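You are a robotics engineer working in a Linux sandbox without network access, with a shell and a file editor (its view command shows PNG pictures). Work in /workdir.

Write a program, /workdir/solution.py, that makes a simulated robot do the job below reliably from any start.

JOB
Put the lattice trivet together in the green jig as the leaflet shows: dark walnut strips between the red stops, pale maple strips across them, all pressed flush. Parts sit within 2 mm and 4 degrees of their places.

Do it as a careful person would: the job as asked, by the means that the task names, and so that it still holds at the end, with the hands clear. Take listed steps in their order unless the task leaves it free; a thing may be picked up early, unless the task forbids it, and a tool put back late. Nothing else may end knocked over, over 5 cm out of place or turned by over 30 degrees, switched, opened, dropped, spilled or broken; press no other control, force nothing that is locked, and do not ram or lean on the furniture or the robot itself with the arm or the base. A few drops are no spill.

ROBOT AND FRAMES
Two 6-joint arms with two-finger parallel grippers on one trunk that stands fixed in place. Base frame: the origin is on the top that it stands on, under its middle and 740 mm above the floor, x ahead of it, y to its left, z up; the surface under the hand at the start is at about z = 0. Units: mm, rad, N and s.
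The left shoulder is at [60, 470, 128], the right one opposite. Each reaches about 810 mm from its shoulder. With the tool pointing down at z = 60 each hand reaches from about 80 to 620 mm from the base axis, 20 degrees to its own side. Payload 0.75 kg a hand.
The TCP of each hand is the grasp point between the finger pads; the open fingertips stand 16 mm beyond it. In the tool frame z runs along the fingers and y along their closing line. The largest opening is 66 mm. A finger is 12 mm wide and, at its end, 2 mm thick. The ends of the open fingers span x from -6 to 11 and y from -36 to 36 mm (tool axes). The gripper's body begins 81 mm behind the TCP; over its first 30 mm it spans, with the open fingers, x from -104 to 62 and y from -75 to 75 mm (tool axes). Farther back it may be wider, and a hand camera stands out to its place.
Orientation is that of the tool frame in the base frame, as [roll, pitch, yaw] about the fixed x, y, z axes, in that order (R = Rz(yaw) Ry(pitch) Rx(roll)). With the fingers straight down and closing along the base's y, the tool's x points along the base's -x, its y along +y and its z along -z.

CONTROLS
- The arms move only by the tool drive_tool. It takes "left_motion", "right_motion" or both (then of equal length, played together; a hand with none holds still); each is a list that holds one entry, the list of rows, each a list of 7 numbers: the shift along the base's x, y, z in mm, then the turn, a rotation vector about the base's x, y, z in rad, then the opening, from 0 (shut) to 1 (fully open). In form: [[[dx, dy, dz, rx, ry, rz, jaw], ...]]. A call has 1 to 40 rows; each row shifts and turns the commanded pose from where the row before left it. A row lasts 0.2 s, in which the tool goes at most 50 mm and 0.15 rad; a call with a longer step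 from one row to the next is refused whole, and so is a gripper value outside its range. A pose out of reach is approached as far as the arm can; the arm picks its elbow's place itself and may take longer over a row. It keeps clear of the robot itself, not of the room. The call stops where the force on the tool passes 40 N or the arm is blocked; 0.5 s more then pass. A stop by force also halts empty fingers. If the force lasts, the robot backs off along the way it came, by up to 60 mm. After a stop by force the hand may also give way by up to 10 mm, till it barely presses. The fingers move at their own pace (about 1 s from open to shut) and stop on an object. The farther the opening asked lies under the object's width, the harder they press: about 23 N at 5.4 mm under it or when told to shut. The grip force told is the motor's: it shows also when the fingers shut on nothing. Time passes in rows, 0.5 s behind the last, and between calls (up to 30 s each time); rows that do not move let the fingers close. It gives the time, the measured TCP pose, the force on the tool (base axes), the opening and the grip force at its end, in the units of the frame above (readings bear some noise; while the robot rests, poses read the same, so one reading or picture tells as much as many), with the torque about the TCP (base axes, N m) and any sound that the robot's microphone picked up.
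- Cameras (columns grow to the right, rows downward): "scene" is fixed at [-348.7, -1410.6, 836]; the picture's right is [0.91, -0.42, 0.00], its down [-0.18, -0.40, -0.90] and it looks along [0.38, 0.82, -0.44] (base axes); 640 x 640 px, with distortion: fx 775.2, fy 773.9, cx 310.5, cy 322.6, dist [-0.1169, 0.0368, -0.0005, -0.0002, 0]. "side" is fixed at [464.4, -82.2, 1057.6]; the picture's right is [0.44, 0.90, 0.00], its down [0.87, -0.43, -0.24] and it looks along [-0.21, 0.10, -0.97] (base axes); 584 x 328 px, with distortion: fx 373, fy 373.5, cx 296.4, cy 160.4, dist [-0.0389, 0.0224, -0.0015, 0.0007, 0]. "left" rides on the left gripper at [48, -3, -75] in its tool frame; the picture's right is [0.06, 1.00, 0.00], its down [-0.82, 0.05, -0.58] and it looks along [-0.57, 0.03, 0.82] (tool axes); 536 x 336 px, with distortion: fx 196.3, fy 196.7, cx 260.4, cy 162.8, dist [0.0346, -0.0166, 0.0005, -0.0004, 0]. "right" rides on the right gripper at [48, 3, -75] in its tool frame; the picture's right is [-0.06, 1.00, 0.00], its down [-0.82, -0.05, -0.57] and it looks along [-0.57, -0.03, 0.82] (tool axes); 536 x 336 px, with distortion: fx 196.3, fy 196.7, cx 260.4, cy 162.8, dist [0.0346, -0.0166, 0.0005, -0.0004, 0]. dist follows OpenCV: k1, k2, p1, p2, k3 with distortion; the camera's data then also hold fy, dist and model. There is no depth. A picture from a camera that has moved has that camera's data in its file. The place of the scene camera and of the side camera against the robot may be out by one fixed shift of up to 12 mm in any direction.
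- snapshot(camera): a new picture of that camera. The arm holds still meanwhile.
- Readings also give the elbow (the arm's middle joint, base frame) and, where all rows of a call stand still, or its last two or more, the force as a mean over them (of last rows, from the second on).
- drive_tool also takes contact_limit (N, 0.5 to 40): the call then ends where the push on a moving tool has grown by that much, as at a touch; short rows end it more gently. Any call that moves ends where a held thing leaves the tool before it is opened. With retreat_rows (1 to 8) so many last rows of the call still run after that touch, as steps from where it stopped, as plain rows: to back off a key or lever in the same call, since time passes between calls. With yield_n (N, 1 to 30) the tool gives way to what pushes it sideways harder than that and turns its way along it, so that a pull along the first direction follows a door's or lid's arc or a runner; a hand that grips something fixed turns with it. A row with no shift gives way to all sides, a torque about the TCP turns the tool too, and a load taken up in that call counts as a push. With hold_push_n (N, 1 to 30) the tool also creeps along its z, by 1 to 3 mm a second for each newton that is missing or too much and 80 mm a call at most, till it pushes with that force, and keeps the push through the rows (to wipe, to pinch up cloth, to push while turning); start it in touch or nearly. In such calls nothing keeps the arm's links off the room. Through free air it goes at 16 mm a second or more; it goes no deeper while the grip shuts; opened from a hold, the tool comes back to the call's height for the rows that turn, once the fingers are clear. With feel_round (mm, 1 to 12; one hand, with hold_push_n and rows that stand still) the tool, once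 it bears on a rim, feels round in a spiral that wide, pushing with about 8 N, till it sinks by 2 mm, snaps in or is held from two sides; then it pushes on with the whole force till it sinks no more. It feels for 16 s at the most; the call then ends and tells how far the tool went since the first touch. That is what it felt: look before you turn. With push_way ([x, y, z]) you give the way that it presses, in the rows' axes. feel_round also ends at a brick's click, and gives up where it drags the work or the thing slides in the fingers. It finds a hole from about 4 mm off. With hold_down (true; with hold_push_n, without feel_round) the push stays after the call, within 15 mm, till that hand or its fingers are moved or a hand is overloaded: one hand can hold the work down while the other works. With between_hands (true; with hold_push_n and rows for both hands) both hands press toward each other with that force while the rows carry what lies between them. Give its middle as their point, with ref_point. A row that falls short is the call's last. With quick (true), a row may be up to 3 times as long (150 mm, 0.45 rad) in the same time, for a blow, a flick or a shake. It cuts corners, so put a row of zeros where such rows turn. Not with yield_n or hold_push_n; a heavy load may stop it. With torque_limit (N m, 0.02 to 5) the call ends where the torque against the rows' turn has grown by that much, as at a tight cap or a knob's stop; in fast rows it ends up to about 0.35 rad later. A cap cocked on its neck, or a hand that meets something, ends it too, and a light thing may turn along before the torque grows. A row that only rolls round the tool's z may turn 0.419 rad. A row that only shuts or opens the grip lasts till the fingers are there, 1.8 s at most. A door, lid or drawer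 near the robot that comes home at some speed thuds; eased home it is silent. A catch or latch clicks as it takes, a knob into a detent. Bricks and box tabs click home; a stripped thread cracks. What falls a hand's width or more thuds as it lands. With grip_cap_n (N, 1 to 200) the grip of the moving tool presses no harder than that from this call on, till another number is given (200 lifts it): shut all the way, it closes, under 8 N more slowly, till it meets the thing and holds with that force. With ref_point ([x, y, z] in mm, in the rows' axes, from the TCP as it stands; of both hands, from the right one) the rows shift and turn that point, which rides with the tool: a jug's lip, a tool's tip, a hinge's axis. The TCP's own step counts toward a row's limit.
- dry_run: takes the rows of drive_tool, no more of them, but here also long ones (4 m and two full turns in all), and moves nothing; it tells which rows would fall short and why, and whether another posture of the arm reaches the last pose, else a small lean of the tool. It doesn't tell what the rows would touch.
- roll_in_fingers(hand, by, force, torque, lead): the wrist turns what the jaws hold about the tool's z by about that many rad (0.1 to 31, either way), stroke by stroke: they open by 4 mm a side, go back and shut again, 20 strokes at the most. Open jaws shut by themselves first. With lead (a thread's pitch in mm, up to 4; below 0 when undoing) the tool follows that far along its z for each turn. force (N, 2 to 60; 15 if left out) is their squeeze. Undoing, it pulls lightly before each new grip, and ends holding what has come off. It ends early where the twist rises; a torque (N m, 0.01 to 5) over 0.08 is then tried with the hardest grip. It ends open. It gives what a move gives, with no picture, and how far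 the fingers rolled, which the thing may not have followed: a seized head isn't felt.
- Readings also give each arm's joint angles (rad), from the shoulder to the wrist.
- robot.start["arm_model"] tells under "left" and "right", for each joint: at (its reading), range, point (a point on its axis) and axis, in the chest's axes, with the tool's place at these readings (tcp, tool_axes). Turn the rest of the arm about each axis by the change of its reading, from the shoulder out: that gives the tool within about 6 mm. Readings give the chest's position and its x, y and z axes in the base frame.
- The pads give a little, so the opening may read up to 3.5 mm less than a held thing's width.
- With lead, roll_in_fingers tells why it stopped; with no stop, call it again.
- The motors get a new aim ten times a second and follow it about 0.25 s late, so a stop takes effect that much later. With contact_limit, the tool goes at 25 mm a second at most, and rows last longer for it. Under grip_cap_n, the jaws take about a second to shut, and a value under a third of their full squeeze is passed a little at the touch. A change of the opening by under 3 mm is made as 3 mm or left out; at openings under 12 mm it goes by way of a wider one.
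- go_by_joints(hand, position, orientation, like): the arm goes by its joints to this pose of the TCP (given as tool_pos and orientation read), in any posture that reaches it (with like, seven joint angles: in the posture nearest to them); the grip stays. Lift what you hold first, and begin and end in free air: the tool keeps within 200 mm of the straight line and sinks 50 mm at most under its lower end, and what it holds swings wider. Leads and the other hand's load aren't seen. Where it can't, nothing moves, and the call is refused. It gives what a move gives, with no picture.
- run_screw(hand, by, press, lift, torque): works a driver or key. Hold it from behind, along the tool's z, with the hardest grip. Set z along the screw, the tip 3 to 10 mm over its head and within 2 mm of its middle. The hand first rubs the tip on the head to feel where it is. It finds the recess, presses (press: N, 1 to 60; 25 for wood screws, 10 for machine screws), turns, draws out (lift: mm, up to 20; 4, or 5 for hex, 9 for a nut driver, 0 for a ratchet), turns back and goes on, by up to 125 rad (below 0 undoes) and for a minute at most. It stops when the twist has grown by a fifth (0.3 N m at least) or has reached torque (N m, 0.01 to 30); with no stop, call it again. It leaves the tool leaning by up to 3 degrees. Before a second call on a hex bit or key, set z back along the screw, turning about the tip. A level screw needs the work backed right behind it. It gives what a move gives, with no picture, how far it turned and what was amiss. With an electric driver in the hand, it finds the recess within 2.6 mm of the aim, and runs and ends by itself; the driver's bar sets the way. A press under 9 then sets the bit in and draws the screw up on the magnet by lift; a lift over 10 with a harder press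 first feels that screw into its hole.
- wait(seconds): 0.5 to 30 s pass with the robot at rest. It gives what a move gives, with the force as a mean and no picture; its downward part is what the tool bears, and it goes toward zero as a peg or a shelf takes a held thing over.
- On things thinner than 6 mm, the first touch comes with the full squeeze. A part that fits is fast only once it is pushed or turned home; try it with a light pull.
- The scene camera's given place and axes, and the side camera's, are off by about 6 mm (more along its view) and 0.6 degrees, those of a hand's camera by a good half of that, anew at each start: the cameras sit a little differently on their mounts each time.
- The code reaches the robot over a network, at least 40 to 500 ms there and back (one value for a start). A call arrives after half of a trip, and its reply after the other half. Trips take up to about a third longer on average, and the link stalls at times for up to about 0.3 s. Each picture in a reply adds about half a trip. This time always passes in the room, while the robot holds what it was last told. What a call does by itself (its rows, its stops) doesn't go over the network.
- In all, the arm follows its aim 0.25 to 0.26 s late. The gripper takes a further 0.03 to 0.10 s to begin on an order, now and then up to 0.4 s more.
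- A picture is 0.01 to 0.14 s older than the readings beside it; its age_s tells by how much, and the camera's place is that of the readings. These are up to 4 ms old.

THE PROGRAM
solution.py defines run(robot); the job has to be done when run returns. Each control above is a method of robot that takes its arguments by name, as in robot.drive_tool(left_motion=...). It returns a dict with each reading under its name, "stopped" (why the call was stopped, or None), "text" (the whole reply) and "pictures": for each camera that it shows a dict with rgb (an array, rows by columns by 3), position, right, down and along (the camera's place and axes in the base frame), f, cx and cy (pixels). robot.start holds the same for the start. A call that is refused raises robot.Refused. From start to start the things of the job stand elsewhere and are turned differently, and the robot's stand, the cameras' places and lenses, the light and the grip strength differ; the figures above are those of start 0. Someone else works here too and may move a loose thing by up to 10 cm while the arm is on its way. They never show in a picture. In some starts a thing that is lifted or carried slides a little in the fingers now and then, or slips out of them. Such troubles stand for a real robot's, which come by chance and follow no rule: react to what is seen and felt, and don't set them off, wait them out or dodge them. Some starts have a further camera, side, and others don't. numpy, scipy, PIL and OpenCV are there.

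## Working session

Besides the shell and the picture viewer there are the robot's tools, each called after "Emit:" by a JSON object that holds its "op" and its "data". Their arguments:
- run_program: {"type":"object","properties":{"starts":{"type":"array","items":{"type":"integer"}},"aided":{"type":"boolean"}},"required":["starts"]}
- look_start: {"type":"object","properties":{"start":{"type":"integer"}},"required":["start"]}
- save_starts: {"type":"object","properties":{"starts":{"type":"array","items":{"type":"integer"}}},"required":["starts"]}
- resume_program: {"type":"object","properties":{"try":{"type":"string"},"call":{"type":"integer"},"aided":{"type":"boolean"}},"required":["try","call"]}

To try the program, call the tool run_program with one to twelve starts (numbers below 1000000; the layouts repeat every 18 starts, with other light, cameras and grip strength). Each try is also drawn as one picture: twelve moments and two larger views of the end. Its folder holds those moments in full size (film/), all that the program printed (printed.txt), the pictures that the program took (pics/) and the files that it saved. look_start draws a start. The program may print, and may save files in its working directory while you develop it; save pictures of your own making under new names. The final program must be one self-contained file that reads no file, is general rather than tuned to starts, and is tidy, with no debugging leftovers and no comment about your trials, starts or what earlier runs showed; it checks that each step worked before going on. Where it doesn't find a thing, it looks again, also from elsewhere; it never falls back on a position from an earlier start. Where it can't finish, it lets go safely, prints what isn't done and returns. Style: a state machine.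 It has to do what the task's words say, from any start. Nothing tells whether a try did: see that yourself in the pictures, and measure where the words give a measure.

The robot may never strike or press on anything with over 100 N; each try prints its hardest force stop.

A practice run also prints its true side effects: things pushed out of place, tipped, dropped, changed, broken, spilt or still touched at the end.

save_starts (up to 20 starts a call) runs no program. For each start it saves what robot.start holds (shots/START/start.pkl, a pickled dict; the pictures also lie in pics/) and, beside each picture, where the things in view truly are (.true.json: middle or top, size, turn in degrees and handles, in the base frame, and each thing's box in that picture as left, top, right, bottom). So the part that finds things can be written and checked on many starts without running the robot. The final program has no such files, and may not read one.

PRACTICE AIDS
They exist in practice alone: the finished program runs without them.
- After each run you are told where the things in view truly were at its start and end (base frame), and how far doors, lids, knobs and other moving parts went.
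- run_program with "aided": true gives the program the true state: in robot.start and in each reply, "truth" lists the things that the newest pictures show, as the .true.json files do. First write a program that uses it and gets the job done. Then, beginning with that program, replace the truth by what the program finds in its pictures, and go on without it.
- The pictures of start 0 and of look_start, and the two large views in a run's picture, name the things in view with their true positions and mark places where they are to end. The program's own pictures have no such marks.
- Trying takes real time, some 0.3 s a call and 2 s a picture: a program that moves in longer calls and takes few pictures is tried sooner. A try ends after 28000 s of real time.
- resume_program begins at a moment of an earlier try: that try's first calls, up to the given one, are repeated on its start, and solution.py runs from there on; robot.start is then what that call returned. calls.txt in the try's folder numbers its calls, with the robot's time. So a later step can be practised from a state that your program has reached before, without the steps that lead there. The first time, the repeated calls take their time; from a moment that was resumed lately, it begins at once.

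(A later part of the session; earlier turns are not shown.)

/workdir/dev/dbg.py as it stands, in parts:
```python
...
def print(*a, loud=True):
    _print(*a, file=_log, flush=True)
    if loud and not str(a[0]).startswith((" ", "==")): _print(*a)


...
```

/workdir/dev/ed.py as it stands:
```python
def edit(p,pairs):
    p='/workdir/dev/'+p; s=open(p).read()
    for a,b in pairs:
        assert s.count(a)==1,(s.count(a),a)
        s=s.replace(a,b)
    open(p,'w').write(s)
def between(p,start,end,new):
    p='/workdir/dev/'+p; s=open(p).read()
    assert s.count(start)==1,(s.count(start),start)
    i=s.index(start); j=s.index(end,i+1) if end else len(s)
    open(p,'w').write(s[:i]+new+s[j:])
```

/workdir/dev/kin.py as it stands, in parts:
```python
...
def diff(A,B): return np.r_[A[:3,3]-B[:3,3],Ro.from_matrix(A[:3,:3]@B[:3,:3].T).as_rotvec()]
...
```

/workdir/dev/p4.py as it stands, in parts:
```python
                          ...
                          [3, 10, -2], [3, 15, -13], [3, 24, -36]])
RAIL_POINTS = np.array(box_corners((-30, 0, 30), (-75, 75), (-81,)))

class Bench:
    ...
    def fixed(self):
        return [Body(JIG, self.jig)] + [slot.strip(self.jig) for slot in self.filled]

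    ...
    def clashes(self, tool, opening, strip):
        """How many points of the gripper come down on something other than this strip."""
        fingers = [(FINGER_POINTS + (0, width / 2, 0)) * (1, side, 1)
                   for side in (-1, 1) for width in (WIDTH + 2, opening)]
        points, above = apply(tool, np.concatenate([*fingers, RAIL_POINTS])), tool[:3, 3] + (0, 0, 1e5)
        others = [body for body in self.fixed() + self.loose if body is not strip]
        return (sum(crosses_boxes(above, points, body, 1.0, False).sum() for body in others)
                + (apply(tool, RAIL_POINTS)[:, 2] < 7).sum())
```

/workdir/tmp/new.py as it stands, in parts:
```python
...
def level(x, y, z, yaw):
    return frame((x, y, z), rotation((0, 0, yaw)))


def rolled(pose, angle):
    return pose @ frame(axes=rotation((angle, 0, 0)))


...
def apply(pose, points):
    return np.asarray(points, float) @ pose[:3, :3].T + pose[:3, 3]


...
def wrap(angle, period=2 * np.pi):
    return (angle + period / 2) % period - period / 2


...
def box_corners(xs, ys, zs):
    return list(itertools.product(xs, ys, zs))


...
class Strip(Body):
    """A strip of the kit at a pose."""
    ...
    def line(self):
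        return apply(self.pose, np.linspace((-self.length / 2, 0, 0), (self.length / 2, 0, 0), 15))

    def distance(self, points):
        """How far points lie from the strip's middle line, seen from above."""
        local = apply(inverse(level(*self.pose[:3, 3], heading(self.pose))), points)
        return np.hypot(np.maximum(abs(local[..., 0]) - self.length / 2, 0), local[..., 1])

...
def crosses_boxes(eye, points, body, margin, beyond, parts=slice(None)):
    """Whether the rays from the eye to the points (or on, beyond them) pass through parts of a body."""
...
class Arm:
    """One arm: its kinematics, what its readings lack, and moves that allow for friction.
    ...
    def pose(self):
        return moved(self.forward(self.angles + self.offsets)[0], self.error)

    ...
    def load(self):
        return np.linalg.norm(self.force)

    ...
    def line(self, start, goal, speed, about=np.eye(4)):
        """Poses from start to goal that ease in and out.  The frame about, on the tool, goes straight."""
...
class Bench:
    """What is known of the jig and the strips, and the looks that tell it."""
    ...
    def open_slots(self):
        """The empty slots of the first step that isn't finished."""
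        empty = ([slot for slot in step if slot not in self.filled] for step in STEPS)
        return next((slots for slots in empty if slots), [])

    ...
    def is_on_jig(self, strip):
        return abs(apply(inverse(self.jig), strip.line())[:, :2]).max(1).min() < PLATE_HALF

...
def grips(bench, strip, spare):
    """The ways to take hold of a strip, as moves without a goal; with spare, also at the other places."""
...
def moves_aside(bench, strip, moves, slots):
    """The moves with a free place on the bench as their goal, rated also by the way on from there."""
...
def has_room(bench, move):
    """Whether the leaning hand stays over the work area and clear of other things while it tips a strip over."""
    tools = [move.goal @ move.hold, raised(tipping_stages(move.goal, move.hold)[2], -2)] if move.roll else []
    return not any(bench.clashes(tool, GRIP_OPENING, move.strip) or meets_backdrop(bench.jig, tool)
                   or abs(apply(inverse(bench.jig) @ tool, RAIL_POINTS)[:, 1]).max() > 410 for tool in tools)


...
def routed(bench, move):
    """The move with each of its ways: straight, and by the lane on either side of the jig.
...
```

```bash
cd /workdir; sed -n 1,330p dev/p2.py
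```

```text
# ---------------------------------------------------------------- edge models

BLOCK, STOP, PLATE, WALNUT, MAPLE, FINGER, TOOTH, ANY = range(8)
# For each kind of edge: the mix of red, green and blue that is larger inside than
# outside, and the least step that counts, as a share of the brightness there.
# A TOOTH of a walnut strip stands out from the notch behind it; ANY is any change of colour.
EDGE_MIX = np.array([[1, -1, 0], [1, -1, 0], [-1, 1, 0], [.6, -1.5, .4], [0, 0, 1],
                     [-.33, -.33, -.33], [.33, .33, .33], [0, 0, 0]], np.float32)
EDGE_STEP = np.array([0.05, 0.15, 0.05, 0.045, 0.025, 0.2, 0.06, 0.07])
SPACING = 2.5


@dataclass
class Shape:
    """Points on the edges of a rigid thing, and the boxes that it fills."""
    point: np.ndarray
    tangent: np.ndarray
    faces: np.ndarray
    kind: np.ndarray
    boxes: np.ndarray


def shape_of(parts):
    """Builds a Shape from convex parts, each a kind and its corners."""
    boxes = np.array([[np.min(c, axis=0), np.max(c, axis=0)] for _, c in parts], float)
    rows = []
    for kind, corners in parts:
        hull = ConvexHull(corners)
        for i, simplex in enumerate(hull.simplices):
            for k, j in enumerate(hull.neighbors[i]):
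                one, other = hull.equations[i, :3], hull.equations[j, :3]
                a, b = hull.points[np.delete(simplex, k)]
                length = np.linalg.norm(b - a)
                if j < i or one @ other > 0.999 or length < 6:
                    continue
                for s in np.linspace(2, length - 2, int(length / SPACING)):
                    rows.append(np.r_[a + (b - a) * s / length, (b - a) / length, one, other, kind])
    rows = np.array(rows)
    point, faces = rows[:, :3], rows[:, 6:12].reshape(-1, 2, 3)
    keep = np.ones(len(rows), bool)
    if len({kind for kind, _ in parts}) == 1:
        # Where two parts of one piece of wood meet, there is no edge.
        for k in (0, 1):
            probe = (point + 0.2 * faces[:, k] - 0.1 * faces[:, 1 - k])[:, None]
            square = abs(faces[:, k]).max(1) > 0.99
            keep &= ~(square & ((probe > boxes[:, 0]) & (probe < boxes[:, 1])).all(2).any(1))
    return Shape(point[keep], rows[keep, 3:6], faces[keep], rows[keep, 12].astype(int), boxes)


def box_corners(xs, ys, zs):
    return list(itertools.product(xs, ys, zs))


def jig_shape():
    parts = [(PLATE, box_corners((-PLATE_HALF, PLATE_HALF), (-PLATE_HALF, PLATE_HALF), (-PLATE_TOP, 0)))]
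    for x, y in itertools.product((np.arange(4) - 1.5) * PITCH, repeat=2):
        corners = []
        for half, zs in ((BLOCK_HALF, (0, BLOCK_TOP - CHAMFER)), (BLOCK_HALF - CHAMFER, (BLOCK_TOP,))):
            corners += box_corners((x - half, x + half), (y - half, y + half), zs)
        parts.append((BLOCK, corners))
    for row, side in itertools.product(range(-2, 3), (-1, 1)):
        y = (LONG if abs(row) < 2 else SHORT) / 2 + 0.4
        section = ((y, 0), (y, 3.2), (y + 1.4, 4.6), (y + 8.8, 4.6), (y + 8.8, 0))
        parts.append((STOP, [(row * PITCH + x, side * v, z) for x in (-6, 6) for v, z in section]))
    return shape_of(parts)


def notch_places(length):
    count = int(length / PITCH) + 1
    return (np.arange(count) - (count - 1) / 2) * PITCH


def strip_shape(wood, length):
    """Walnut strips have their notches up, maple strips down."""
    up = 1 if wood == WALNUT else -1
    sides, half = (-WIDTH / 2, WIDTH / 2), HEIGHT / 2
    parts = [(wood, box_corners((-length / 2, length / 2), sides, (-up * half, 0)))]
    notches = notch_places(length)
    for a, b in zip(np.r_[-length / 2, notches + NOTCH / 2], np.r_[notches - NOTCH / 2, length / 2]):
        top = (a + CHAMFER * (a > -length / 2), b - CHAMFER * (b < length / 2))
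        parts.append((wood, box_corners((a, b), sides, (0, up * (half - CHAMFER)))
                      + box_corners(top, sides, (up * half,))))
    return shape_of(parts)


JIG = jig_shape()
STOPS = slice(-10, None)
STRIPS = {(wood, length): strip_shape(wood, length)
          for wood in (WALNUT, MAPLE) for length in (LONG, SHORT)}

# One finger's outline as the hand camera sees it, y counted from its pad outward.
FINGER_FAR = np.array([[-1.9, 0.1, 16.6], [-16.4, 4.1, -23.4]])
FINGER_END = np.array([[-1.9, 0.1, 16.6], [7.5, 0.1, 16.6]])
FINGER_NEAR = np.array([[7.9, 2.0, 16.6], [14.2, 14.3, -13.4]])
FINGER_COVER = np.array([[-30.0, 7.0, -58.0], [-1.9, 0.1, 16.6], [7.9, 0.1, 16.6], [7.9, 2.0, 16.6],
                         [19.2, 23.5, -36.0], [20.0, 110.0, -36.0], [-30.0, 110.0, -58.0]])


@dataclass(eq=False)
class Body:
    """A shape at a pose.  With a covariance, a fit may move it.

    A tracked body is known closely enough for any edge of the picture to count as its own.
    """
    shape: Shape
    pose: np.ndarray
    cov: np.ndarray = None
    tracked: bool = False
    shown: int = 0
    support: float = 0.0
    ends: tuple = (False, False)


class Strip(Body):
    """A strip of the kit at a pose."""

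    def __init__(self, wood, length, pose, cov=None, tracked=False):
        super().__init__(STRIPS[wood, length], pose, cov, tracked)
        self.wood, self.length, self.likeness = wood, length, 0.0
        self.seen_from = None       # the camera's pose, if a search has found it

    @property
    def kind(self):
        return self.wood, self.length

    @property
    def roll(self):
        """By how many quarter turns about its length it is from standing as it is built in."""
        return round(np.arctan2(self.pose[2, 1], self.pose[2, 2]) / QUARTER)

    def is_askew(self):
        """Whether it lies on one of its long edges, as in a notch or against another strip."""
        return abs(self.pose[2, 1:3]).min() > np.sin(25 * DEG)

    def is_upright(self):
        return not self.roll and not self.is_askew()

    def is_raised(self):
        return self.pose[2, 3] > HEIGHT / 2 + 5

    def is_fallen(self):
        """Whether it lies otherwise than upright on the bench."""
        return self.is_raised() or not self.is_upright()

    def bed(self):
        """A frame in its middle with x along it and y level; a slight slope counts as none."""
        slope = np.arcsin(self.pose[2, 0])
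        tilt = rotation((0, -slope * (abs(slope) > 2 * DEG), 0))
        return level(*self.pose[:3, 3], heading(self.pose)) @ frame(axes=tilt)

    def at(self, pose, cov=None, tracked=False):
        return Strip(self.wood, self.length, pose, cov, tracked)

    def facing(self, direction):
        """The strip's pose, turned end for end if its x points against a direction."""
        return self.pose if self.pose[:3, 0] @ direction > 0 else self.pose @ HALF_TURN

    def line(self):
        return apply(self.pose, np.linspace((-self.length / 2, 0, 0), (self.length / 2, 0, 0), 15))

    def distance(self, points):
        """How far points lie from the strip's middle line, seen from above."""
        local = apply(inverse(level(*self.pose[:3, 3], heading(self.pose))), points)
        return np.hypot(np.maximum(abs(local[..., 0]) - self.length / 2, 0), local[..., 1])

    def miss(self, goal):
        """Where its two ends lie from those of a goal pose: along, across and up."""
        ends = np.array([[-self.length / 2, 0, 0], [self.length / 2, 0, 0]])
        return apply(inverse(goal) @ self.facing(goal[:3, 0]), ends) - ends

    def is_borne_out(self):
        """Whether the last fit found the strip's edges, colour and notches where they should be."""
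        enough = 0.8 if self.tracked else (0.85 if self.wood == MAPLE else 0.72) - 0.1 * bool(self.roll)
        return self.support > enough and self.shown > 40 and self.likeness > (0.55 if self.tracked else 0.3)

    def is_clear(self):
        return self.is_borne_out() and all(self.ends)

    def is_sure(self):
        """False for a strip that a search has found by a poor fit."""
        return self.seen_from is None or self.support + self.likeness / 2 > 1.3

    def merit(self):
        """Rates the last fit, to choose among several."""
        return self.is_borne_out() + 1.5 * self.support + self.likeness / 2 + 0.2 * sum(self.ends)


# ---------------------------------------------------------------- pictures

class Picture:
    """A hand camera's picture and its lens."""

    def __init__(self, data):
        self.rgb = cv2.GaussianBlur(data["rgb"].astype(np.float32), (0, 0), 0.6)
        self.focal = np.array([data["f"], data.get("fy", data["f"])])
        self.middle = np.array([data["cx"], data["cy"]])
        self.dist = np.array(data.get("dist", np.zeros(5)), float)
        axes = np.array([data["right"], data["down"], data["along"]]).T
        self.read_pose = frame(data["position"], Rotation.from_matrix(axes).as_matrix())
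        self.free = np.ones(self.rgb.shape[:2], np.uint8)

    def project(self, camera, points):
        local = (points - camera[:3, 3]) @ camera[:3, :3]
        depth = np.maximum(local[..., 2], 0.3 * np.linalg.norm(local, axis=-1))
        x, y = local[..., 0] / depth, local[..., 1] / depth
        r = np.minimum(x * x + y * y, 3.0)
        k1, k2, p1, p2, k3 = self.dist
        scale = 1 + r * (k1 + r * (k2 + r * k3))
        return np.stack([x * scale + 2 * p1 * x * y + p2 * (r + 2 * x * x),
                         y * scale + 2 * p2 * x * y + p1 * (r + 2 * y * y)], -1) * self.focal + self.middle

    def colours(self, pixels):
        return cv2.remap(self.rgb, pixels.astype(np.float32), None, cv2.INTER_LINEAR,
                         borderMode=cv2.BORDER_REPLICATE)

    @cached_property
    def bench_colour(self):
        return np.percentile(self.rgb[self.free > 0], 80, axis=0)

    def is_wood(self, wood, colours, light=1.0):
        """Whether most of the colours are those of a wood, on a face that gets this share of the light."""
        # Against the lit bench, maple is as bright and no redder; walnut is dark and, unlike a shadow, purplish.
        red, green, blue = np.median(colours.reshape(-1, 3), axis=0) / self.bench_colour
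        if wood == MAPLE:
            return green > 0.87 * light and red < 1.05 * green
        return green < 0.8 and red * blue > 1.04 * green ** 2

    def is_free(self, pixels):
        """Whether pixels lie in the picture and clear of the fingers."""
        x, y = np.moveaxis(np.rint(pixels).astype(int), -1, 0)
        rows, columns = self.free.shape
        inside = (x > 1) & (x < columns - 2) & (y > 1) & (y < rows - 2)
        return inside & (self.free[y * inside, x * inside] > 0)

    def hide_fingers(self, mount, opening):
        self.free[:] = 1
        for side in (-1, 1):
            corners = (FINGER_COVER + (0, opening / 2, 0)) * (1, side, 1)
            outline = np.concatenate([np.linspace(a, b, 12) for a, b in zip(corners, np.roll(corners, -1, 0))])
            cv2.fillPoly(self.free, [np.rint(self.project(mount, outline)).astype(np.int32)], 0)
        self.free = cv2.erode(self.free, np.ones((7, 7), np.uint8))

    def normals(self, camera, points, tangents, outward):
        """Pixels of edge points, the edges' outward normals there and pixels per mm along them."""
        pixels = self.project(camera, points)
        along = (self.project(camera, points + 0.1 * tangents) - pixels) / 0.1
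        scale = np.linalg.norm(along, axis=1) + 1e-9
        normals = along[:, ::-1] * (-1, 1) / scale[:, None]
        side = ((self.project(camera, points + 0.1 * outward) - pixels) * normals).sum(1)
        return pixels, normals * np.where(side < 0, -1, 1)[:, None], scale

    def steps(self, pixels, normals, kinds, reach):
        """Offsets along the normals, and each edge's step there in units of the least that counts."""
        offsets = np.arange(-reach - 1, reach + 1.01, 0.25)
        probes = pixels[:, None] + offsets[:, None] * normals[:, None]
        colours, free = self.colours(probes), self.is_free(probes)
        change, mean = colours[:, :-8] - colours[:, 8:], (colours[:, :-8] + colours[:, 8:]) / 2 + 1
        steps = (change * EDGE_MIX[kinds][:, None]).sum(2)
        # A change of hue weighs more than one of brightness, which a shadow makes too.
        hue = change - mean * (change.sum(2) / mean.sum(2))[..., None]
        steps = np.where((kinds == ANY)[:, None], np.hypot(change.mean(2), 2 * np.linalg.norm(hue, axis=2)), steps)
        least = EDGE_STEP[kinds] * colours.mean((1, 2)) + np.where(kinds == ANY, 4, 1)
        return offsets[4:-4], steps * free[:, :-8] * free[:, 8:] / least[:, None]

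    def find_edges(self, pixels, normals, kinds, reach):
        """Searches along each normal; gives the edge's pixel and whether there is one."""
        offsets, steps = self.steps(pixels, normals, kinds, reach)
        best = (steps * np.exp(-0.5 * (offsets / reach) ** 2)).argmax(1)
        peak = steps[np.arange(len(best)), best]
        share = np.maximum(steps - 0.6 * peak[:, None], 0) * (abs(offsets - offsets[best, None]) <= 2)
        shift = (share * offsets).sum(1) / (share.sum(1) + 1e-9)
        return pixels + shift[:, None] * normals, (peak > 1) & (abs(offsets[best]) < reach)

    def slopes(self, camera, points, normals):
        """How far a point's image moves along its normal for each mm that the point moves."""
        pixels = self.project(camera, points)
        return np.stack([((self.project(camera, points + 0.01 * axis) - pixels) * normals).sum(1) / 0.01
                         for axis in np.eye(3)], 1)

    def plan_view(self, camera, ground):
        """Colours at a grid of world points, and where the picture shows them well."""
        pixels = self.project(camera, ground)
        rays = ground - camera[:3, 3]
        rays /= np.linalg.norm(rays, axis=-1, keepdims=True)
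        return self.colours(pixels) + 1, self.is_free(pixels) & (rays[..., 2] < -0.3) & (rays @ camera[:3, 2] > 0.5)


def crosses_boxes(eye, points, body, margin, beyond, parts=slice(None)):
    """Whether the rays from the eye to the points (or on, beyond them) pass through parts of a body."""
    back = inverse(body.pose)
    start = apply(back, eye)
    rays = (apply(back, points) - start)[:, None] + 1e-9
    one = (body.shape.boxes[parts, 0] - margin - start) / rays
    other = (body.shape.boxes[parts, 1] + margin - start) / rays
    enter, leave = np.minimum(one, other).max(2), np.maximum(one, other).min(2)
    return ((enter < leave) & (leave > 0) & (beyond | (enter < 1))).any(1)


def visible_edges(picture, camera, body, others):
    """A body's edge points that the picture should show, with pixels, normals, kinds and weights."""
    shape, eye = body.shape, camera[:3, 3]
    facing = np.einsum("ij,ikj->ik", apply(inverse(body.pose), eye) - shape.point, shape.faces)
    use = facing[:, 0] * facing[:, 1] < 0
    outward = shape.faces.sum(1)
    if shape.kind[0] == MAPLE and not body.tracked:
        # Maple hardly stands out from the bench, but its lit top does from all around it.
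        lit = (shape.faces @ body.pose[2, :3] > 0.5) & (abs(shape.faces).max(2) > 0.99) & (facing > 0)
        use = lit.sum(1) == 1
        outward = (shape.faces * ~lit[..., None]).sum(1)
    index = np.flatnonzero(use)
    points = apply(body.pose, shape.point[index])
    rays = points - eye
    use = picture.is_free(picture.project(camera, points))
    use &= rays @ camera[:3, 2] > 0.5 * np.linalg.norm(rays, axis=1)
    index, points = index[use], points[use]
    use = ~crosses_boxes(eye, points, body, -0.8, False)
    kinds = np.where(body.tracked, ANY, shape.kind[index])
    if shape.kind[0] == WALNUT or body.tracked:
        # An edge with more of the same strip behind it shows only at the teeth of a walnut strip.
        backed, rays = crosses_boxes(eye, points, body, -0.8, True), points - eye
        kinds[backed & (np.hypot(*rays[:, :2].T) > -rays[:, 2])] = TOOTH
        use &= ~backed | (body.tracked and shape.kind[0] == WALNUT) & (abs(shape.tangent[index, 1]) > 0.9)
    for other in others:
        alike = shape.kind[0] == other.shape.kind[0] and (body.tracked or shape.kind[0] == WALNUT)
        if other is not body:
            use &= ~crosses_boxes(eye, points, other, 1.0, shape is JIG or alike)
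        if body.tracked and other.shape is JIG:
            use &= ~crosses_boxes(eye, points, other, 2.5, True, STOPS)
```

```bash
cd /workdir; ls runs | tail -8; grep -v "^      " runs/046*/log.txt | cut -c1-220 | head -120
```

```text
039_start423
040_start412
041_start412
042_start412
043_start412
044_start412
045_start412
046_start412
== CALIBRATE t=0 pic=0
   calib left 1 [-0.2 -0.5  0.5  2.  -2.6 -2.6] [ 367.9 -126.5   12. ] -1.9
   calib left 2 [ 0.1 -0.7  0.8  2.2 -2.8 -1.1] [ 369.1 -125.5   12. ] -0.7
   calib left 3 [ 0.1 -0.7  0.8  2.1 -2.9 -1.1] [ 369.3 -125.5   12. ] -0.7
   calib left 4 [ 0.2 -0.6  0.7  2.  -2.9 -1. ] [ 369.6 -125.8   12. ] -0.6
   calib right 1 [-1.9 -0.7  0.9  2.6  0.7 -1. ] [ 371.7 -124.1   12. ] -0.4
   calib right 2 [-1.8 -0.6  0.8  2.6  0.8 -0.7] [ 371. -124.   12.] -0.6
   calib right 3 [-1.8 -0.6  0.8  2.6  0.8 -0.8] [ 371.1 -123.9   12. ] -0.6
   calib right 4 [-1.8 -0.6  0.9  2.7  0.7 -0.6] [ 370.6 -123.9   12. ] -0.8
== SURVEY t=593.2 pic=10
== PLAN t=681.7 pic=22
   dry: right hand would fall short: row 23, 24, 25, 26, 27, 28, 29, 30, 31, 32, 33, 34 (row 23: joint 6 at its end (1 is at the shoulder); short by 13.0 mm and 0.175 rad; another posture of the arm reaches t
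   dry: right hand would fall short: row 23, 24, 25, 26, 27, 28, 29, 30, 31, 32, 33, 34 (row 23: joint 6 at its end (1 is at the shoulder); short by 18.0 mm and 0.227 rad; another posture of the arm reaches t
   move right 14.0 None [ 231.1 -114.9   26.3] 44.7 [ 168.3 -301.2   11.3] 89.2 [24.   0.  15.5] roll -1 way [[-140.0, 7.0], [-200.0, -180.0]]
== GRIP t=681.7 pic=22
   grip [ 230.8 -108.9   19. ] [ 20.1  21.9 -81.8   3.   -3.2  -2.1]
   grip [ 231.8 -108.5   16.2] [  0.4   4.5 -24.2   1.3  -0.9   0.3]
   width 17.1 [ 0.1 -1.2 -0.2 -0.  -0.2 -0.1]
== CARRY t=697.7 pic=24
== SET_ASIDE t=703.3 pic=24
SET_ASIDE: the hand is caught on something
== RECOVER t=710.0 pic=24
   RECOVER right 17.1 [ 184.3 -275.6   31.1] [-1.  -4.1 35.3]
   dry: right hand would fall short: row 24, 25, 26, 27, 28, 29, 30, 31, 32, 33, 34 (row 24: joint 6 at its end (1 is at the shoulder); short by 12.0 mm and 0.157 rad; another posture of the arm reaches the l
   dry: right hand would fall short: row 25, 26, 27, 28, 29, 30, 31, 32, 33, 34, 35 (row 25: joint 6 at its end (1 is at the shoulder); short by 12.0 mm and 0.157 rad; another posture of the arm reaches the l
   dry: right hand would fall short: row 24, 25, 26, 27, 28, 29, 30, 31, 32, 33, 34 (row 24: joint 6 at its end (1 is at the shoulder); short by 14.0 mm and 0.175 rad; another posture of the arm reaches the l
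   dry: right hand would fall short: row 25, 26, 27, 28, 29, 30, 31, 32, 33, 34, 35 (row 25: joint 6 at its end (1 is at the shoulder); short by 13.0 mm and 0.192 rad; another posture of the arm reaches the l
The strip is put aside.
== CARRY t=712.6 pic=24
== SET_ASIDE t=722.1 pic=24
SET_ASIDE: the hand is caught on something
== RECOVER t=728.9 pic=24
   RECOVER right 16.9 [ 183.  -275.3   32.3] [-3.2 -3.2 36.6]
   dry: right hand would fall short: row 24, 25, 26, 27, 28, 29, 30, 31, 32, 33, 34 (row 24: joint 6 at its end (1 is at the shoulder); short by 12.0 mm and 0.157 rad; another posture of the arm reaches the l
   dry: right hand would fall short: row 25, 26, 27, 28, 29, 30, 31, 32, 33, 34, 35 (row 25: joint 6 at its end (1 is at the shoulder); short by 12.0 mm and 0.157 rad; another posture of the arm reaches the l
   dry: right hand would fall short: row 24, 25, 26, 27, 28, 29, 30, 31, 32, 33, 34 (row 24: joint 6 at its end (1 is at the shoulder); short by 14.0 mm and 0.175 rad; another posture of the arm reaches the l
   dry: right hand would fall short: row 25, 26, 27, 28, 29, 30, 31, 32, 33, 34, 35 (row 25: joint 6 at its end (1 is at the shoulder); short by 13.0 mm and 0.175 rad; another posture of the arm reaches the l
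The strip is put aside.
== CARRY t=731.5 pic=24
== SET_ASIDE t=741.0 pic=24
SET_ASIDE: the hand is caught on something
== RECOVER t=747.7 pic=24
   RECOVER right 16.9 [ 183.  -275.5   31.7] [-2.5 -1.3 38. ]
   dry: right hand would fall short: row 24, 25, 26, 27, 28, 29, 30, 31, 32, 33, 34 (row 24: joint 6 at its end (1 is at the shoulder); short by 12.0 mm and 0.157 rad; another posture of the arm reaches the l
   dry: right hand would fall short: row 25, 26, 27, 28, 29, 30, 31, 32, 33, 34, 35 (row 25: joint 6 at its end (1 is at the shoulder); short by 12.0 mm and 0.157 rad; another posture of the arm reaches the l
   dry: right hand would fall short: row 24, 25, 26, 27, 28, 29, 30, 31, 32, 33, 34 (row 24: joint 6 at its end (1 is at the shoulder); short by 14.0 mm and 0.175 rad; another posture of the arm reaches the l
   dry: right hand would fall short: row 25, 26, 27, 28, 29, 30, 31, 32, 33, 34, 35 (row 25: joint 6 at its end (1 is at the shoulder); short by 13.0 mm and 0.175 rad; another posture of the arm reaches the l
The strip is put aside.
== CARRY t=750.2 pic=24
== SET_ASIDE t=759.8 pic=24
SET_ASIDE: stopped in row 6 (right hand): the force on the tool passed its limit at 40 N (the readings are from after the stop); the commanded pose is now the measured one
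== RECOVER t=767.2 pic=24
   RECOVER right 16.9 [ 183.2 -276.4   32.3] [-0.8 -0.9  3.9]
   dry: right hand would fall short: row 24, 25, 26, 27, 28, 29, 30, 31, 32, 33, 34 (row 24: joint 6 at its end (1 is at the shoulder); short by 12.0 mm and 0.157 rad; another posture of the arm reaches the l
   dry: right hand would fall short: row 25, 26, 27, 28, 29, 30, 31, 32, 33, 34, 35 (row 25: joint 6 at its end (1 is at the shoulder); short by 12.0 mm and 0.157 rad; another posture of the arm reaches the l
   dry: right hand would fall short: row 24, 25, 26, 27, 28, 29, 30, 31, 32, 33, 34 (row 24: joint 6 at its end (1 is at the shoulder); short by 14.0 mm and 0.175 rad; another posture of the arm reaches the l
   dry: right hand would fall short: row 25, 26, 27, 28, 29, 30, 31, 32, 33, 34, 35 (row 25: joint 6 at its end (1 is at the shoulder); short by 13.0 mm and 0.175 rad; another posture of the arm reaches the l
The strip is put aside.
== CARRY t=769.8 pic=24
== SET_ASIDE t=779.2 pic=24
SET_ASIDE: the hand is caught on something
== RECOVER t=785.9 pic=24
   RECOVER right 16.9 [ 184.3 -275.    31.5] [-0.4 -1.2 35.6]
   dry: right hand would fall short: row 24, 25, 26, 27, 28, 29, 30, 31, 32, 33, 34 (row 24: joint 6 at its end (1 is at the shoulder); short by 13.0 mm and 0.157 rad; another posture of the arm reaches the l
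   dry: right hand would fall short: row 25, 26, 27, 28, 29, 30, 31, 32, 33, 34, 35 (row 25: joint 6 at its end (1 is at the shoulder); short by 12.0 mm and 0.157 rad; another posture of the arm reaches the l
   dry: right hand would fall short: row 24, 25, 26, 27, 28, 29, 30, 31, 32, 33, 34 (row 24: joint 6 at its end (1 is at the shoulder); short by 14.0 mm and 0.175 rad; another posture of the arm reaches the l
   dry: right hand would fall short: row 25, 26, 27, 28, 29, 30, 31, 32, 33, 34, 35 (row 25: joint 6 at its end (1 is at the shoulder); short by 13.0 mm and 0.175 rad; another posture of the arm reaches the l
The strip is put aside.
== CARRY t=788.5 pic=24
== SET_ASIDE t=798.0 pic=24
SET_ASIDE: stopped in row 6 (right hand): the force on the tool passed its limit at 40 N (the readings are from after the stop); the commanded pose is now the measured one
== RECOVER t=805.0 pic=24
   RECOVER right 16.9 [ 182.8 -275.9   32.6] [-0.4  0.2  4.9]
   dry: right hand would fall short: row 24, 25, 26, 27, 28, 29, 30, 31, 32, 33, 34 (row 24: joint 6 at its end (1 is at the shoulder); short by 12.0 mm and 0.157 rad; another posture of the arm reaches the l
   dry: right hand would fall short: row 25, 26, 27, 28, 29, 30, 31, 32, 33, 34, 35 (row 25: joint 6 at its end (1 is at the shoulder); short by 12.0 mm and 0.157 rad; another posture of the arm reaches the l
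   dry: right hand would fall short: row 24, 25, 26, 27, 28, 29, 30, 31, 32, 33, 34 (row 24: joint 6 at its end (1 is at the shoulder); short by 14.0 mm and 0.175 rad; another posture of the arm reaches the l
   dry: right hand would fall short: row 25, 26, 27, 28, 29, 30, 31, 32, 33, 34, 35 (row 25: joint 6 at its end (1 is at the shoulder); short by 13.0 mm and 0.175 rad; another posture of the arm reaches the l
The strip is put aside.
== CARRY t=807.6 pic=24
== SET_ASIDE t=817.4 pic=24
SET_ASIDE: the hand is caught on something
== RECOVER t=823.9 pic=24
   RECOVER right 16.9 [ 182.9 -276.1   32.2] [-6.4 -7.  39.1]
   dry: right hand would fall short: row 24, 25, 26, 27, 28, 29, 30, 31, 32, 33, 34 (row 24: joint 6 at its end (1 is at the shoulder); short by 12.0 mm and 0.157 rad; another posture of the arm reaches the l
   dry: right hand would fall short: row 25, 26, 27, 28, 29, 30, 31, 32, 33, 34, 35 (row 25: joint 6 at its end (1 is at the shoulder); short by 12.0 mm and 0.157 rad; another posture of the arm reaches the l
   dry: right hand would fall short: row 24, 25, 26, 27, 28, 29, 30, 31, 32, 33, 34 (row 24: joint 6 at its end (1 is at the shoulder); short by 14.0 mm and 0.175 rad; another posture of the arm reaches the l
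   dry: right hand would fall short: row 25, 26, 27, 28, 29, 30, 31, 32, 33, 34, 35 (row 25: joint 6 at its end (1 is at the shoulder); short by 13.0 mm and 0.192 rad; another posture of the arm reaches the l
The strip is put aside.
== CARRY t=827.0 pic=24
== SET_ASIDE t=836.5 pic=24
SET_ASIDE: the hand is caught on something
== RECOVER t=843.5 pic=24
   RECOVER right 16.9 [ 182.7 -276.6   32.3] [-4.2 -4.6 39.4]
   dry: right hand would fall short: row 24, 25, 26, 27, 28, 29, 30, 31, 32, 33, 34 (row 24: joint 6 at its end (1 is at the shoulder); short by 12.0 mm and 0.157 rad; another posture of the arm reaches the l
   dry: right hand would fall short: row 25, 26, 27, 28, 29, 30, 31, 32, 33, 34, 35 (row 25: joint 6 at its end (1 is at the shoulder); short by 12.0 mm and 0.157 rad; another posture of the arm reaches the l
   dry: right hand would fall short: row 24, 25, 26, 27, 28, 29, 30, 31, 32, 33, 34 (row 24: joint 6 at its end (1 is at the shoulder); short by 14.0 mm and 0.175 rad; another posture of the arm reaches the l
   dry: right hand would fall short: row 25, 26, 27, 28, 29, 30, 31, 32, 33, 34, 35 (row 25: joint 6 at its end (1 is at the shoulder); short by 13.0 mm and 0.175 rad; another posture of the arm reaches the l
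The strip is put aside.
== CARRY t=846.0 pic=24
== SET_ASIDE t=855.7 pic=24
SET_ASIDE: stopped in row 6 (right hand): the force on the tool passed its limit at 41 N (the readings are from after the stop); the commanded pose is now the measured one
== GIVE_UP t=862.7 pic=24
   dry: right hand would fall short: row 24, 25, 26, 27, 28, 29, 30, 31, 32, 33, 34 (row 24: joint 6 at its end (1 is at the shoulder); short by 11.0 mm and 0.14 rad; another posture of the arm reaches the la
   dry: right hand would fall short: row 25, 26, 27, 28, 29, 30, 31, 32, 33, 34, 35 (row 25: joint 6 at its end (1 is at the shoulder); short by 11.0 mm and 0.14 rad; another posture of the arm reaches the la
   dry: right hand would fall short: row 24, 25, 26, 27, 28, 29, 30, 31, 32, 33, 34 (row 24: joint 6 at its end (1 is at the shoulder); short by 12.0 mm and 0.157 rad; another posture of the arm reaches the l
   dry: right hand would fall short: row 26, 27, 28, 29, 30, 31, 32, 33, 34, 35 (row 26: joint 6 at its end (1 is at the shoulder); short by 26.0 mm and 0.332 rad; another posture of the arm reaches the last 
Giving up.
Not done: the long walnut strip in row +0.
Not done: the long walnut strip in row -1.
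Not done: the long walnut strip in row +1.
Not done: the short walnut strip in row -2.
Not done: the short walnut strip in row +2.
Not done: the long maple strip in row +0.
Not done: the long maple strip in row -1.
Not done: the long maple strip in row +1.
Not done: the short maple strip in row -2.
Not done: the short maple strip in row +2.
```

```bash
cd /workdir; python - <<'E'
exec(open('/workdir/dev/ed.py').read())
edit('p4.py',[
("RAIL_POINTS = np.array(box_corners((-30, 0, 30), (-75, 75), (-81,)))",
 "RAIL_POINTS = np.array(box_corners(range(-30, 31, 15), (-75, 75), (-81,)))"),
('''        points, above = apply(tool, np.concatenate([*fingers, RAIL_POINTS])), tool[:3, 3] + (0, 0, 1e5)
        others = [body for body in self.fixed() + self.loose if body is not strip]
        return (sum(crosses_boxes(above, points, body, 1.0, False).sum() for body in others)
                + (apply(tool, RAIL_POINTS)[:, 2] < 7).sum())''',
'''        fingers, rail = apply(tool, np.concatenate(fingers)), apply(tool, RAIL_POINTS)
        above = tool[:3, 3] + (0, 0, 1e5)
        others = [body for body in self.fixed() + self.loose if body is not strip]
        return (rail[:, 2] < 7).sum() + sum(crosses_boxes(above, points, body, margin, False).sum()
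                                            for points, margin in ((fingers, 1), (rail, 7)) for body in others)'''),
])
E
ls shots | head -30; sed -n 1,60p dev/t57.py | head -80; grep -l has_room dev/t*.py
```

```text
0
1
10
11
12
13
14
15
16
17
2
3
4
5
6
7
8
9
__name__='x'; exec(open('/workdir/dev/t56.py').read())
ims=[]
for n,h,f,cam in cases:
    if n not in (371,377,390,406,440,444,457,463,568): continue
    p=pic(f); p.hide_fingers(mounts[h],66)
    others=[Body(JIG,jig)]+[Slot(WALNUT,r).strip(jig) for r in ((0,1,-1) if n<540 else (0,1,-1,-2))]
    gs=sorted([g for z in (9,24,39) for g in bar_guesses(p,cam,WALNUT,z,others)],key=lambda g:-g[0])
    tried=[]; im=p.rgb[:,:,::-1].astype(np.uint8).copy()
    for sc,g in gs:
        if any(o.kind==g.kind and abs(o.miss(g.pose)).max()<14 for o in tried) or coincides(cam,g,others): continue
        tried.append(g)
        if len(tried)<=16:
            px=np.rint(p.project(cam,g.line())).astype(np.int32); cv2.polylines(im,[px],False,(0,255,255) if g.length==LONG else (255,255,0),1)
        if g.length==SHORT and np.linalg.norm(g.pose[:2,3]-(231,-108))<30 and abs(wrap(heading(g.pose)-48*DEG,np.pi))<15*DEG: break
    im=np.ascontiguousarray(im[::-1,::-1]); cv2.putText(im,f'{n} rank {len(tried)}',(5,25),0,0.7,(0,255,255),2); ims.append(im)
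sheet(ims,3,'/workdir/tmp/a.png')
```

```bash
cd /workdir; ls shots/0 shots/0/pics; python - <<'E'
import json,glob
f=glob.glob('/workdir/shots/0/pics/*side*.true.json')[0]
d=json.load(open(f)); print(json.dumps(d)[:1800])
E
cat tmp/t61.out; pgrep -af t61.py | wc -l
```

```text
shots/0:
pics
start.pkl

shots/0/pics:
000_left.json
000_left.png
000_left.true.json
000_right.json
000_right.png
000_right.true.json
000_scene.json
000_scene.png
000_scene.true.json
000_side.json
000_side.png
000_side.true.json
{"time_s": 0.0, "things": [{"name": "long walnut strip", "centre": [330.0, 139.0, 9.0], "size": [208.0, 14.0, 18.0], "yaw": 0.0, "tilt": 0, "foot_top_z": [0.0, 18.0], "box": [323, 138, 361, 204]}, {"name": "long walnut strip", "centre": [330.0, 232.0, 9.0], "size": [208.0, 14.0, 18.0], "yaw": 5.0, "tilt": 0, "foot_top_z": [0.0, 18.0], "box": [347, 126, 392, 188]}, {"name": "long walnut strip", "centre": [351.0, 292.0, 9.0], "size": [208.0, 14.0, 18.0], "yaw": -1.0, "tilt": 0, "foot_top_z": [0.0, 18.0], "box": [371, 122, 411, 187]}, {"name": "short walnut strip", "centre": [324.0, 174.0, 9.0], "size": [124.0, 14.0, 18.0], "yaw": -3.0, "tilt": 0, "foot_top_z": [0.0, 18.0], "box": [339, 143, 362, 184]}, {"name": "short walnut strip", "centre": [354.0, 354.0, 9.0], "size": [124.0, 14.0, 18.0], "yaw": -9.0, "tilt": 0, "foot_top_z": [0.0, 18.0], "box": [402, 135, 420, 167]}, {"name": "long maple strip", "centre": [328.0, -174.0, 9.0], "size": [208.0, 14.0, 18.0], "yaw": 1.0, "tilt": 0, "foot_top_z": [0.0, 18.0], "box": [226, 194, 260, 253]}, {"name": "long maple strip", "centre": [368.0, -265.0, 9.0], "size": [208.0, 14.0, 18.0], "yaw": 5.0, "tilt": 0, "foot_top_z": [0.0, 18.0], "box": [197, 212, 238, 281]}, {"name": "long maple strip", "centre": [314.0, -329.0, 9.0], "size":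 [208.0, 14.0, 18.0], "yaw": 2.0, "tilt": 0, "foot_top_z": [0.0, 18.0], "box": [170, 204, 208, 274]}, {"name": "short maple strip", "centre": [250.0, -223.0, 9.0], "size": [124.0, 14.0, 18.0], "yaw": -180.0, "tilt": 0, "foot_top_z": [0.0, 18.0], "box": [206, 187, 226, 222]}, {"name": "short maple strip", "centre": [253.0, -429.0, 9.0], "size": [124.0, 14.0, 18.0], "yaw": 129.0, "tilt": 0, "foot_top_z": [0.0, 18.0], "box": [132, 212, 161, 256]}, {"name": "leaflet", "centre": [616.0, 21.0, 133.0], "size": [
first 57 [[59.0, 1.0, 54.0], [59.0, 1.0, 43.0]]
later 146 [[40.0, 4.0, 559.0], [55.0, 5.0, 389.0]]
024_start35/d187spot.pkl [(0, 0), (0, 1)]
028_start214/d134spot.pkl [(0, 0), (0, 1)]
0
```

```bash
cd /workdir; cat > dev/t62.py <<'E'
# is there a move for a fallen strip, old vs new
import sys,importlib.util,pickle,glob,time,json,numpy as np,cv2,multiprocessing as mp
def mod(path,name):
    s=importlib.util.spec_from_file_location(name,path); m=importlib.util.module_from_spec(s); sys.modules[name]=m; s.loader.exec_module(m); return m
open('/workdir/tmp/new.py','w').write(''.join(l for i in range(1,6) for l in open(f'/workdir/dev/p{i}.py') if '#DBG' not in l))
M=[mod('/workdir/dev/v38/solution.py','old'),mod('/workdir/tmp/new.py','new')]
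class R: pass
def case(seed):
    rng=np.random.default_rng(seed); n=seed%18
    r=R(); r.start=pickle.load(open(f'/workdir/shots/{n}/start.pkl','rb'))
    th={}
    for f in glob.glob(f'/workdir/shots/{n}/pics/*.true.json'):
        for t in json.load(open(f))['things']: th[(t['name'],tuple(t['centre']) if 'centre' in t else None)]=t
    jig=[t for t in th.values() if 'jig' in t['name']][0]
    k=int(rng.integers(0,10)); out=[]
    pos=rng.uniform((-120,-220),(80,220)); yaw=rng.uniform(-np.pi,np.pi); roll=rng.choice([1,-1,2])
    for m in M:
        arms=[m.Arm(r,h) for h in ('left','right')]; b=m.Bench(arms)
        c=jig.get('centre') or jig.get('top'); b.jig=m.level(c[0],c[1],12,m.wrap(jig['yaw']*m.DEG,np.pi/2))
        order=[s for st in m.STEPS for s in st]; b.filled=order[:k]
        loose=[m.Strip(m.WALNUT if 'walnut' in t['name'] else m.MAPLE,t['size'][0],m.level(*t['centre'],t['yaw']*m.DEG)) for t in th.values() if 'strip' in t['name']]
        for s in order[:k+1]:
            c=[x for x in loose if x.kind==s.kind]
            if c: loose.remove(c[0])
        f=m.Strip(*order[k].kind,b.jig@m.rolled(m.level(*pos,0,yaw),roll*m.QUARTER))
        onjig=b.is_on_jig(f); f.pose[2,3]=(30+7 if k else 23) if onjig else 7
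        if not onjig and any(o.distance(f.line()).min()<16 for o in loose): return None
        b.loose=loose+[f]; t0=time.time()
        moves=sorted(m.moves_aside(b,f,m.grips(b,f,True),b.open_slots()),key=lambda x:x.cost)
        roomy=list(__import__('itertools').islice((x for x in moves if m.has_room(b,x)),40))
        rt=[e for x in roomy for e in m.routed(b,x) if e.cost<np.inf]
        out.append((len(moves),len(roomy),len(rt),round(min((e.cost for e in rt),default=np.inf),1),round(time.time()-t0,1)))
    return seed,k,pos.round().tolist(),out
if __name__=='__main__':
    cv2.setNumThreads(1)
    with mp.Pool(2) as p:
        for r in p.imap(case,range(int(sys.argv[1]),int(sys.argv[2]))):
            if r: print(*r,flush=True)
E
OMP_NUM_THREADS=1 timeout 560 python dev/t62.py 0 54
```

```text
multiprocessing.pool.RemoteTraceback: 
"""
Traceback (most recent call last):
  File "/workdir/dev/t62.py", line 14, in case
    jig=[t for t in th.values() if 'jig' in t['name']][0]
        ~~~~~~~~~~~~~~~~~~~~~~~~~~~~~~~~~~~~~~~~~~~~~~^^^
IndexError: list index out of range
"""

The above exception was the direct cause of the following exception:

Traceback (most recent call last):
  File "/workdir/dev/t62.py", line 37, in <module>
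    for r in p.imap(case,range(int(sys.argv[1]),int(sys.argv[2]))):
             ~~~~~~^^^^^^^^^^^^^^^^^^^^^^^^^^^^^^^^^^^^^^^^^^^^^^^
IndexError: list index out of range
```

```bash
cd /workdir; python - <<'E'
import json,glob
for n in (0,5,9):
  for f in glob.glob(f'/workdir/shots/{n}/pics/*.true.json'):
    d=json.load(open(f)); print(n,f[-20:],[(t['name'],t.get('centre') or t.get('top'),t.get('yaw')) for t in d['things'] if 'strip' not in t['name']], len(d['things']))
E
```

```text
0 s/000_side.true.json [('leaflet', [616.0, 21.0, 133.0], -86.0), ('buffing cloth', [390.0, 515.0, 21.0], None)] 12
0 /000_scene.true.json [('leaflet', [616.0, 21.0, 133.0], -86.0), ('buffing cloth', [390.0, 515.0, 21.0], None)] 12
0 /000_right.true.json [('leaflet', [616.0, 21.0, 133.0], -86.0), ('buffing cloth', [390.0, 515.0, 21.0], None)] 12
0 s/000_left.true.json [('leaflet', [616.0, 21.0, 133.0], -86.0), ('buffing cloth', [390.0, 515.0, 21.0], None)] 12
5 s/000_side.true.json [('buffing cloth', [390.0, 565.0, 21.0], None), ('leaflet', [627.0, 73.0, 133.0], -91.0)] 12
5 /000_scene.true.json [('buffing cloth', [390.0, 565.0, 21.0], None), ('leaflet', [627.0, 73.0, 133.0], -91.0)] 12
5 /000_right.true.json [('buffing cloth', [390.0, 565.0, 21.0], None), ('leaflet', [627.0, 73.0, 133.0], -91.0)] 12
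5 s/000_left.true.json [('buffing cloth', [390.0, 565.0, 21.0], None), ('leaflet', [627.0, 73.0, 133.0], -91.0)] 12
9 s/000_side.true.json [('leaflet', [580.0, -114.0, 133.0], -89.0), ('buffing cloth', [340.0, 465.0, 21.0], None)] 12
9 /000_scene.true.json [('leaflet', [580.0, -114.0, 133.0], -89.0), ('buffing cloth', [340.0, 465.0, 21.0], None)] 12
9 /000_right.true.json [('leaflet', [580.0, -114.0, 133.0], -89.0), ('buffing cloth', [340.0, 465.0, 21.0], None)] 12
9 s/000_left.true.json [('leaflet', [580.0, -114.0, 133.0], -89.0), ('buffing cloth', [340.0, 465.0, 21.0], None)] 12
```

```bash
cd /workdir; python - <<'E'
s=open('/workdir/dev/t62.py').read()
s=s.replace("""    jig=[t for t in th.values() if 'jig' in t['name']][0]
""","""    lf=[t for t in th.values() if 'leaflet' in t['name']][0]
    ys=np.sort([t['centre'][1] for t in th.values() if 'strip' in t['name']]); i=np.diff(ys).argmax()
    jig=dict(centre=(min((271,321,371),key=lambda v:abs(v-lf['centre'][0]+250)),min((-170,-120,-70,-20,30),key=lambda v:abs(v-(ys[i]+ys[i+1])/2))),yaw=0)
""")
open('/workdir/dev/t62.py','w').write(s)
E
OMP_NUM_THREADS=1 timeout 560 python dev/t62.py 0 54
```

```text
0 8 [-66.0, -202.0] [(1674, 40, 80, np.float64(7.5), 1.1), (1674, 40, 80, np.float64(7.5), 1.3)]
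2 8 [-60.0, 138.0] [(1609, 40, 80, np.float64(7.8), 1.0), (1609, 40, 80, np.float64(7.8), 1.2)]
3 8 [-73.0, 133.0] [(2682, 40, 85, np.float64(9.0), 1.1), (2682, 40, 85, np.float64(9.0), 1.3)]
4 7 [-18.0, 210.0] [(2024, 40, 78, np.float64(10.0), 1.1), (2024, 40, 78, np.float64(10.0), 1.2)]
5 6 [42.0, 7.0] [(1256, 40, 69, np.float64(9.8), 1.0), (1256, 40, 69, np.float64(9.8), 1.2)]
6 4 [-51.0, -58.0] [(788, 40, 54, np.float64(10.1), 0.8), (788, 40, 50, np.float64(10.1), 1.0)]
7 9 [59.0, 121.0] [(1828, 40, 80, np.float64(9.1), 1.0), (1828, 40, 80, np.float64(9.1), 1.3)]
8 7 [77.0, -80.0] [(438, 31, 60, np.float64(20.4), 1.0), (438, 28, 54, np.float64(20.4), 1.2)]
9 4 [-63.0, 45.0] [(1381, 40, 80, np.float64(11.3), 0.7), (1381, 40, 80, np.float64(11.3), 0.8)]
10 7 [-78.0, 145.0] [(1802, 40, 74, np.float64(8.0), 0.9), (1802, 40, 74, np.float64(8.0), 1.0)]
11 1 [-20.0, 45.0] [(884, 40, 67, np.float64(13.6), 0.7), (884, 40, 67, np.float64(13.6), 0.8)]
12 6 [69.0, -137.0] [(589, 40, 37, np.float64(14.1), 1.2), (589, 40, 37, np.float64(14.1), 1.4)]
13 8 [51.0, 137.0] [(1592, 40, 80, np.float64(7.9), 1.0), (1592, 40, 80, np.float64(7.9), 1.2)]
14 1 [-48.0, 89.0] [(580, 40, 66, np.float64(10.0), 0.5), (580, 40, 66, np.float64(10.0), 0.6)]
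15 9 [43.0, -68.0] [(975, 40, 62, np.float64(9.5), 0.9), (975, 40, 62, np.float64(9.5), 1.1)]
16 5 [-34.0, -179.0] [(1357, 40, 67, np.float64(8.6), 0.9), (1357, 40, 67, np.float64(8.6), 1.1)]
17 7 [-88.0, 25.0] [(2299, 40, 70, np.float64(9.5), 0.9), (2299, 40, 70, np.float64(9.5), 1.1)]
18 8 [23.0, -96.0] [(791, 40, 80, np.float64(9.2), 1.1), (791, 40, 80, np.float64(9.2), 1.3)]
19 5 [65.0, -99.0] [(611, 40, 80, np.float64(10.2), 0.9), (611, 40, 80, np.float64(10.2), 1.1)]
20 8 [-28.0, -166.0] [(1366, 40, 80, np.float64(8.1), 1.1), (1366, 40, 80, np.float64(8.1), 1.3)]
21 3 [1.0, 92.0] [(520, 40, 32, np.float64(18.0), 1.1), (520, 40, 33, np.float64(18.0), 1.3)]
22 7 [-80.0, -181.0] [(2033, 40, 67, np.float64(9.0), 1.3), (2033, 40, 67, np.float64(9.0), 1.6)]
23 0 [8.0, -163.0] [(398, 20, 36, np.float64(9.6), 0.8), (398, 12, 20, np.float64(9.6), 0.9)]
24 3 [-39.0, 33.0] [(1465, 40, 74, np.float64(10.9), 0.8), (1465, 40, 74, np.float64(10.9), 1.0)]
26 8 [-73.0, -190.0] [(1406, 40, 80, np.float64(7.9), 1.1), (1406, 40, 80, np.float64(7.9), 1.4)]
27 0 [-57.0, -167.0] [(447, 40, 58, np.float64(10.4), 0.9), (447, 40, 58, np.float64(10.4), 1.0)]
28 6 [57.0, 117.0] [(1378, 40, 73, np.float64(10.6), 0.9), (1378, 40, 65, np.float64(12.7), 1.1)]
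29 9 [-19.0, 8.0] [(1867, 40, 68, np.float64(12.3), 1.3), (1867, 40, 68, np.float64(12.3), 1.6)]
30 1 [-34.0, -179.0] [(323, 40, 65, np.float64(10.8), 0.6), (323, 40, 65, np.float64(10.8), 0.7)]
31 5 [-106.0, 76.0] [(2525, 40, 78, np.float64(8.1), 1.0), (2525, 40, 78, np.float64(8.1), 1.2)]
32 8 [-6.0, -54.0] [(1663, 40, 78, np.float64(8.7), 1.2), (1663, 40, 78, np.float64(8.7), 1.4)]
33 8 [-6.0, 180.0] [(1548, 40, 80, np.float64(8.1), 0.9), (1548, 40, 80, np.float64(8.1), 1.1)]
34 0 [54.0, -113.0] [(437, 40, 52, np.float64(9.9), 0.6), (437, 40, 52, np.float64(9.9), 0.7)]
36 3 [-40.0, 173.0] [(694, 40, 80, np.float64(8.2), 0.8), (694, 40, 80, np.float64(8.2), 1.0)]
37 1 [12.0, -190.0] [(402, 40, 68, np.float64(11.1), 0.7), (402, 40, 68, np.float64(11.1), 0.8)]
38 2 [-70.0, 97.0] [(744, 40, 76, np.float64(8.1), 0.7), (744, 40, 76, np.float64(8.6), 0.9)]
39 9 [-12.0, -160.0] [(1897, 40, 80, np.float64(9.3), 1.1), (1897, 40, 80, np.float64(9.3), 1.3)]
40 5 [19.0, 194.0] [(1580, 40, 76, np.float64(12.9), 1.1), (1580, 40, 76, np.float64(12.9), 1.3)]
41 6 [34.0, -165.0] [(1410, 40, 78, np.float64(9.6), 1.0), (1410, 40, 78, np.float64(9.6), 1.3)]
42 0 [-32.0, 158.0] [(277, 36, 59, np.float64(8.6), 0.5), (277, 34, 55, np.float64(8.6), 0.6)]
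44 6 [-68.0, -41.0] [(2228, 40, 78, np.float64(9.7), 1.0), (2228, 40, 77, np.float64(9.7), 1.2)]
45 9 [-14.0, 116.0] [(1414, 40, 80, np.float64(9.1), 1.1), (1414, 40, 80, np.float64(9.1), 1.3)]
46 5 [-105.0, -100.0] [(639, 40, 48, np.float64(12.3), 0.9), (639, 40, 47, np.float64(12.3), 1.2)]
47 0 [31.0, -15.0] [(206, 2, 0, inf, 0.3), (206, 2, 0, inf, 0.4)]
48 1 [-1.0, 6.0] [(532, 12, 16, np.float64(16.5), 0.7), (532, 11, 14, np.float64(16.5), 0.9)]
49 0 [-1.0, -48.0] [(276, 11, 17, np.float64(11.3), 0.5), (276, 4, 4, np.float64(19.9), 0.6)]
50 7 [47.0, 21.0] [(1310, 40, 59, np.float64(9.8), 1.1), (1310, 40, 61, np.float64(9.8), 1.3)]
51 3 [-59.0, -108.0] [(293, 17, 4, np.float64(12.4), 0.6), (293, 16, 2, np.float64(12.4), 0.8)]
52 9 [-5.0, 9.0] [(1896, 40, 80, np.float64(11.2), 1.2), (1896, 40, 80, np.float64(11.2), 1.4)]
53 7 [24.0, -74.0] [(1290, 40, 68, np.float64(10.1), 1.0), (1290, 40, 68, np.float64(10.1), 1.2)]
```

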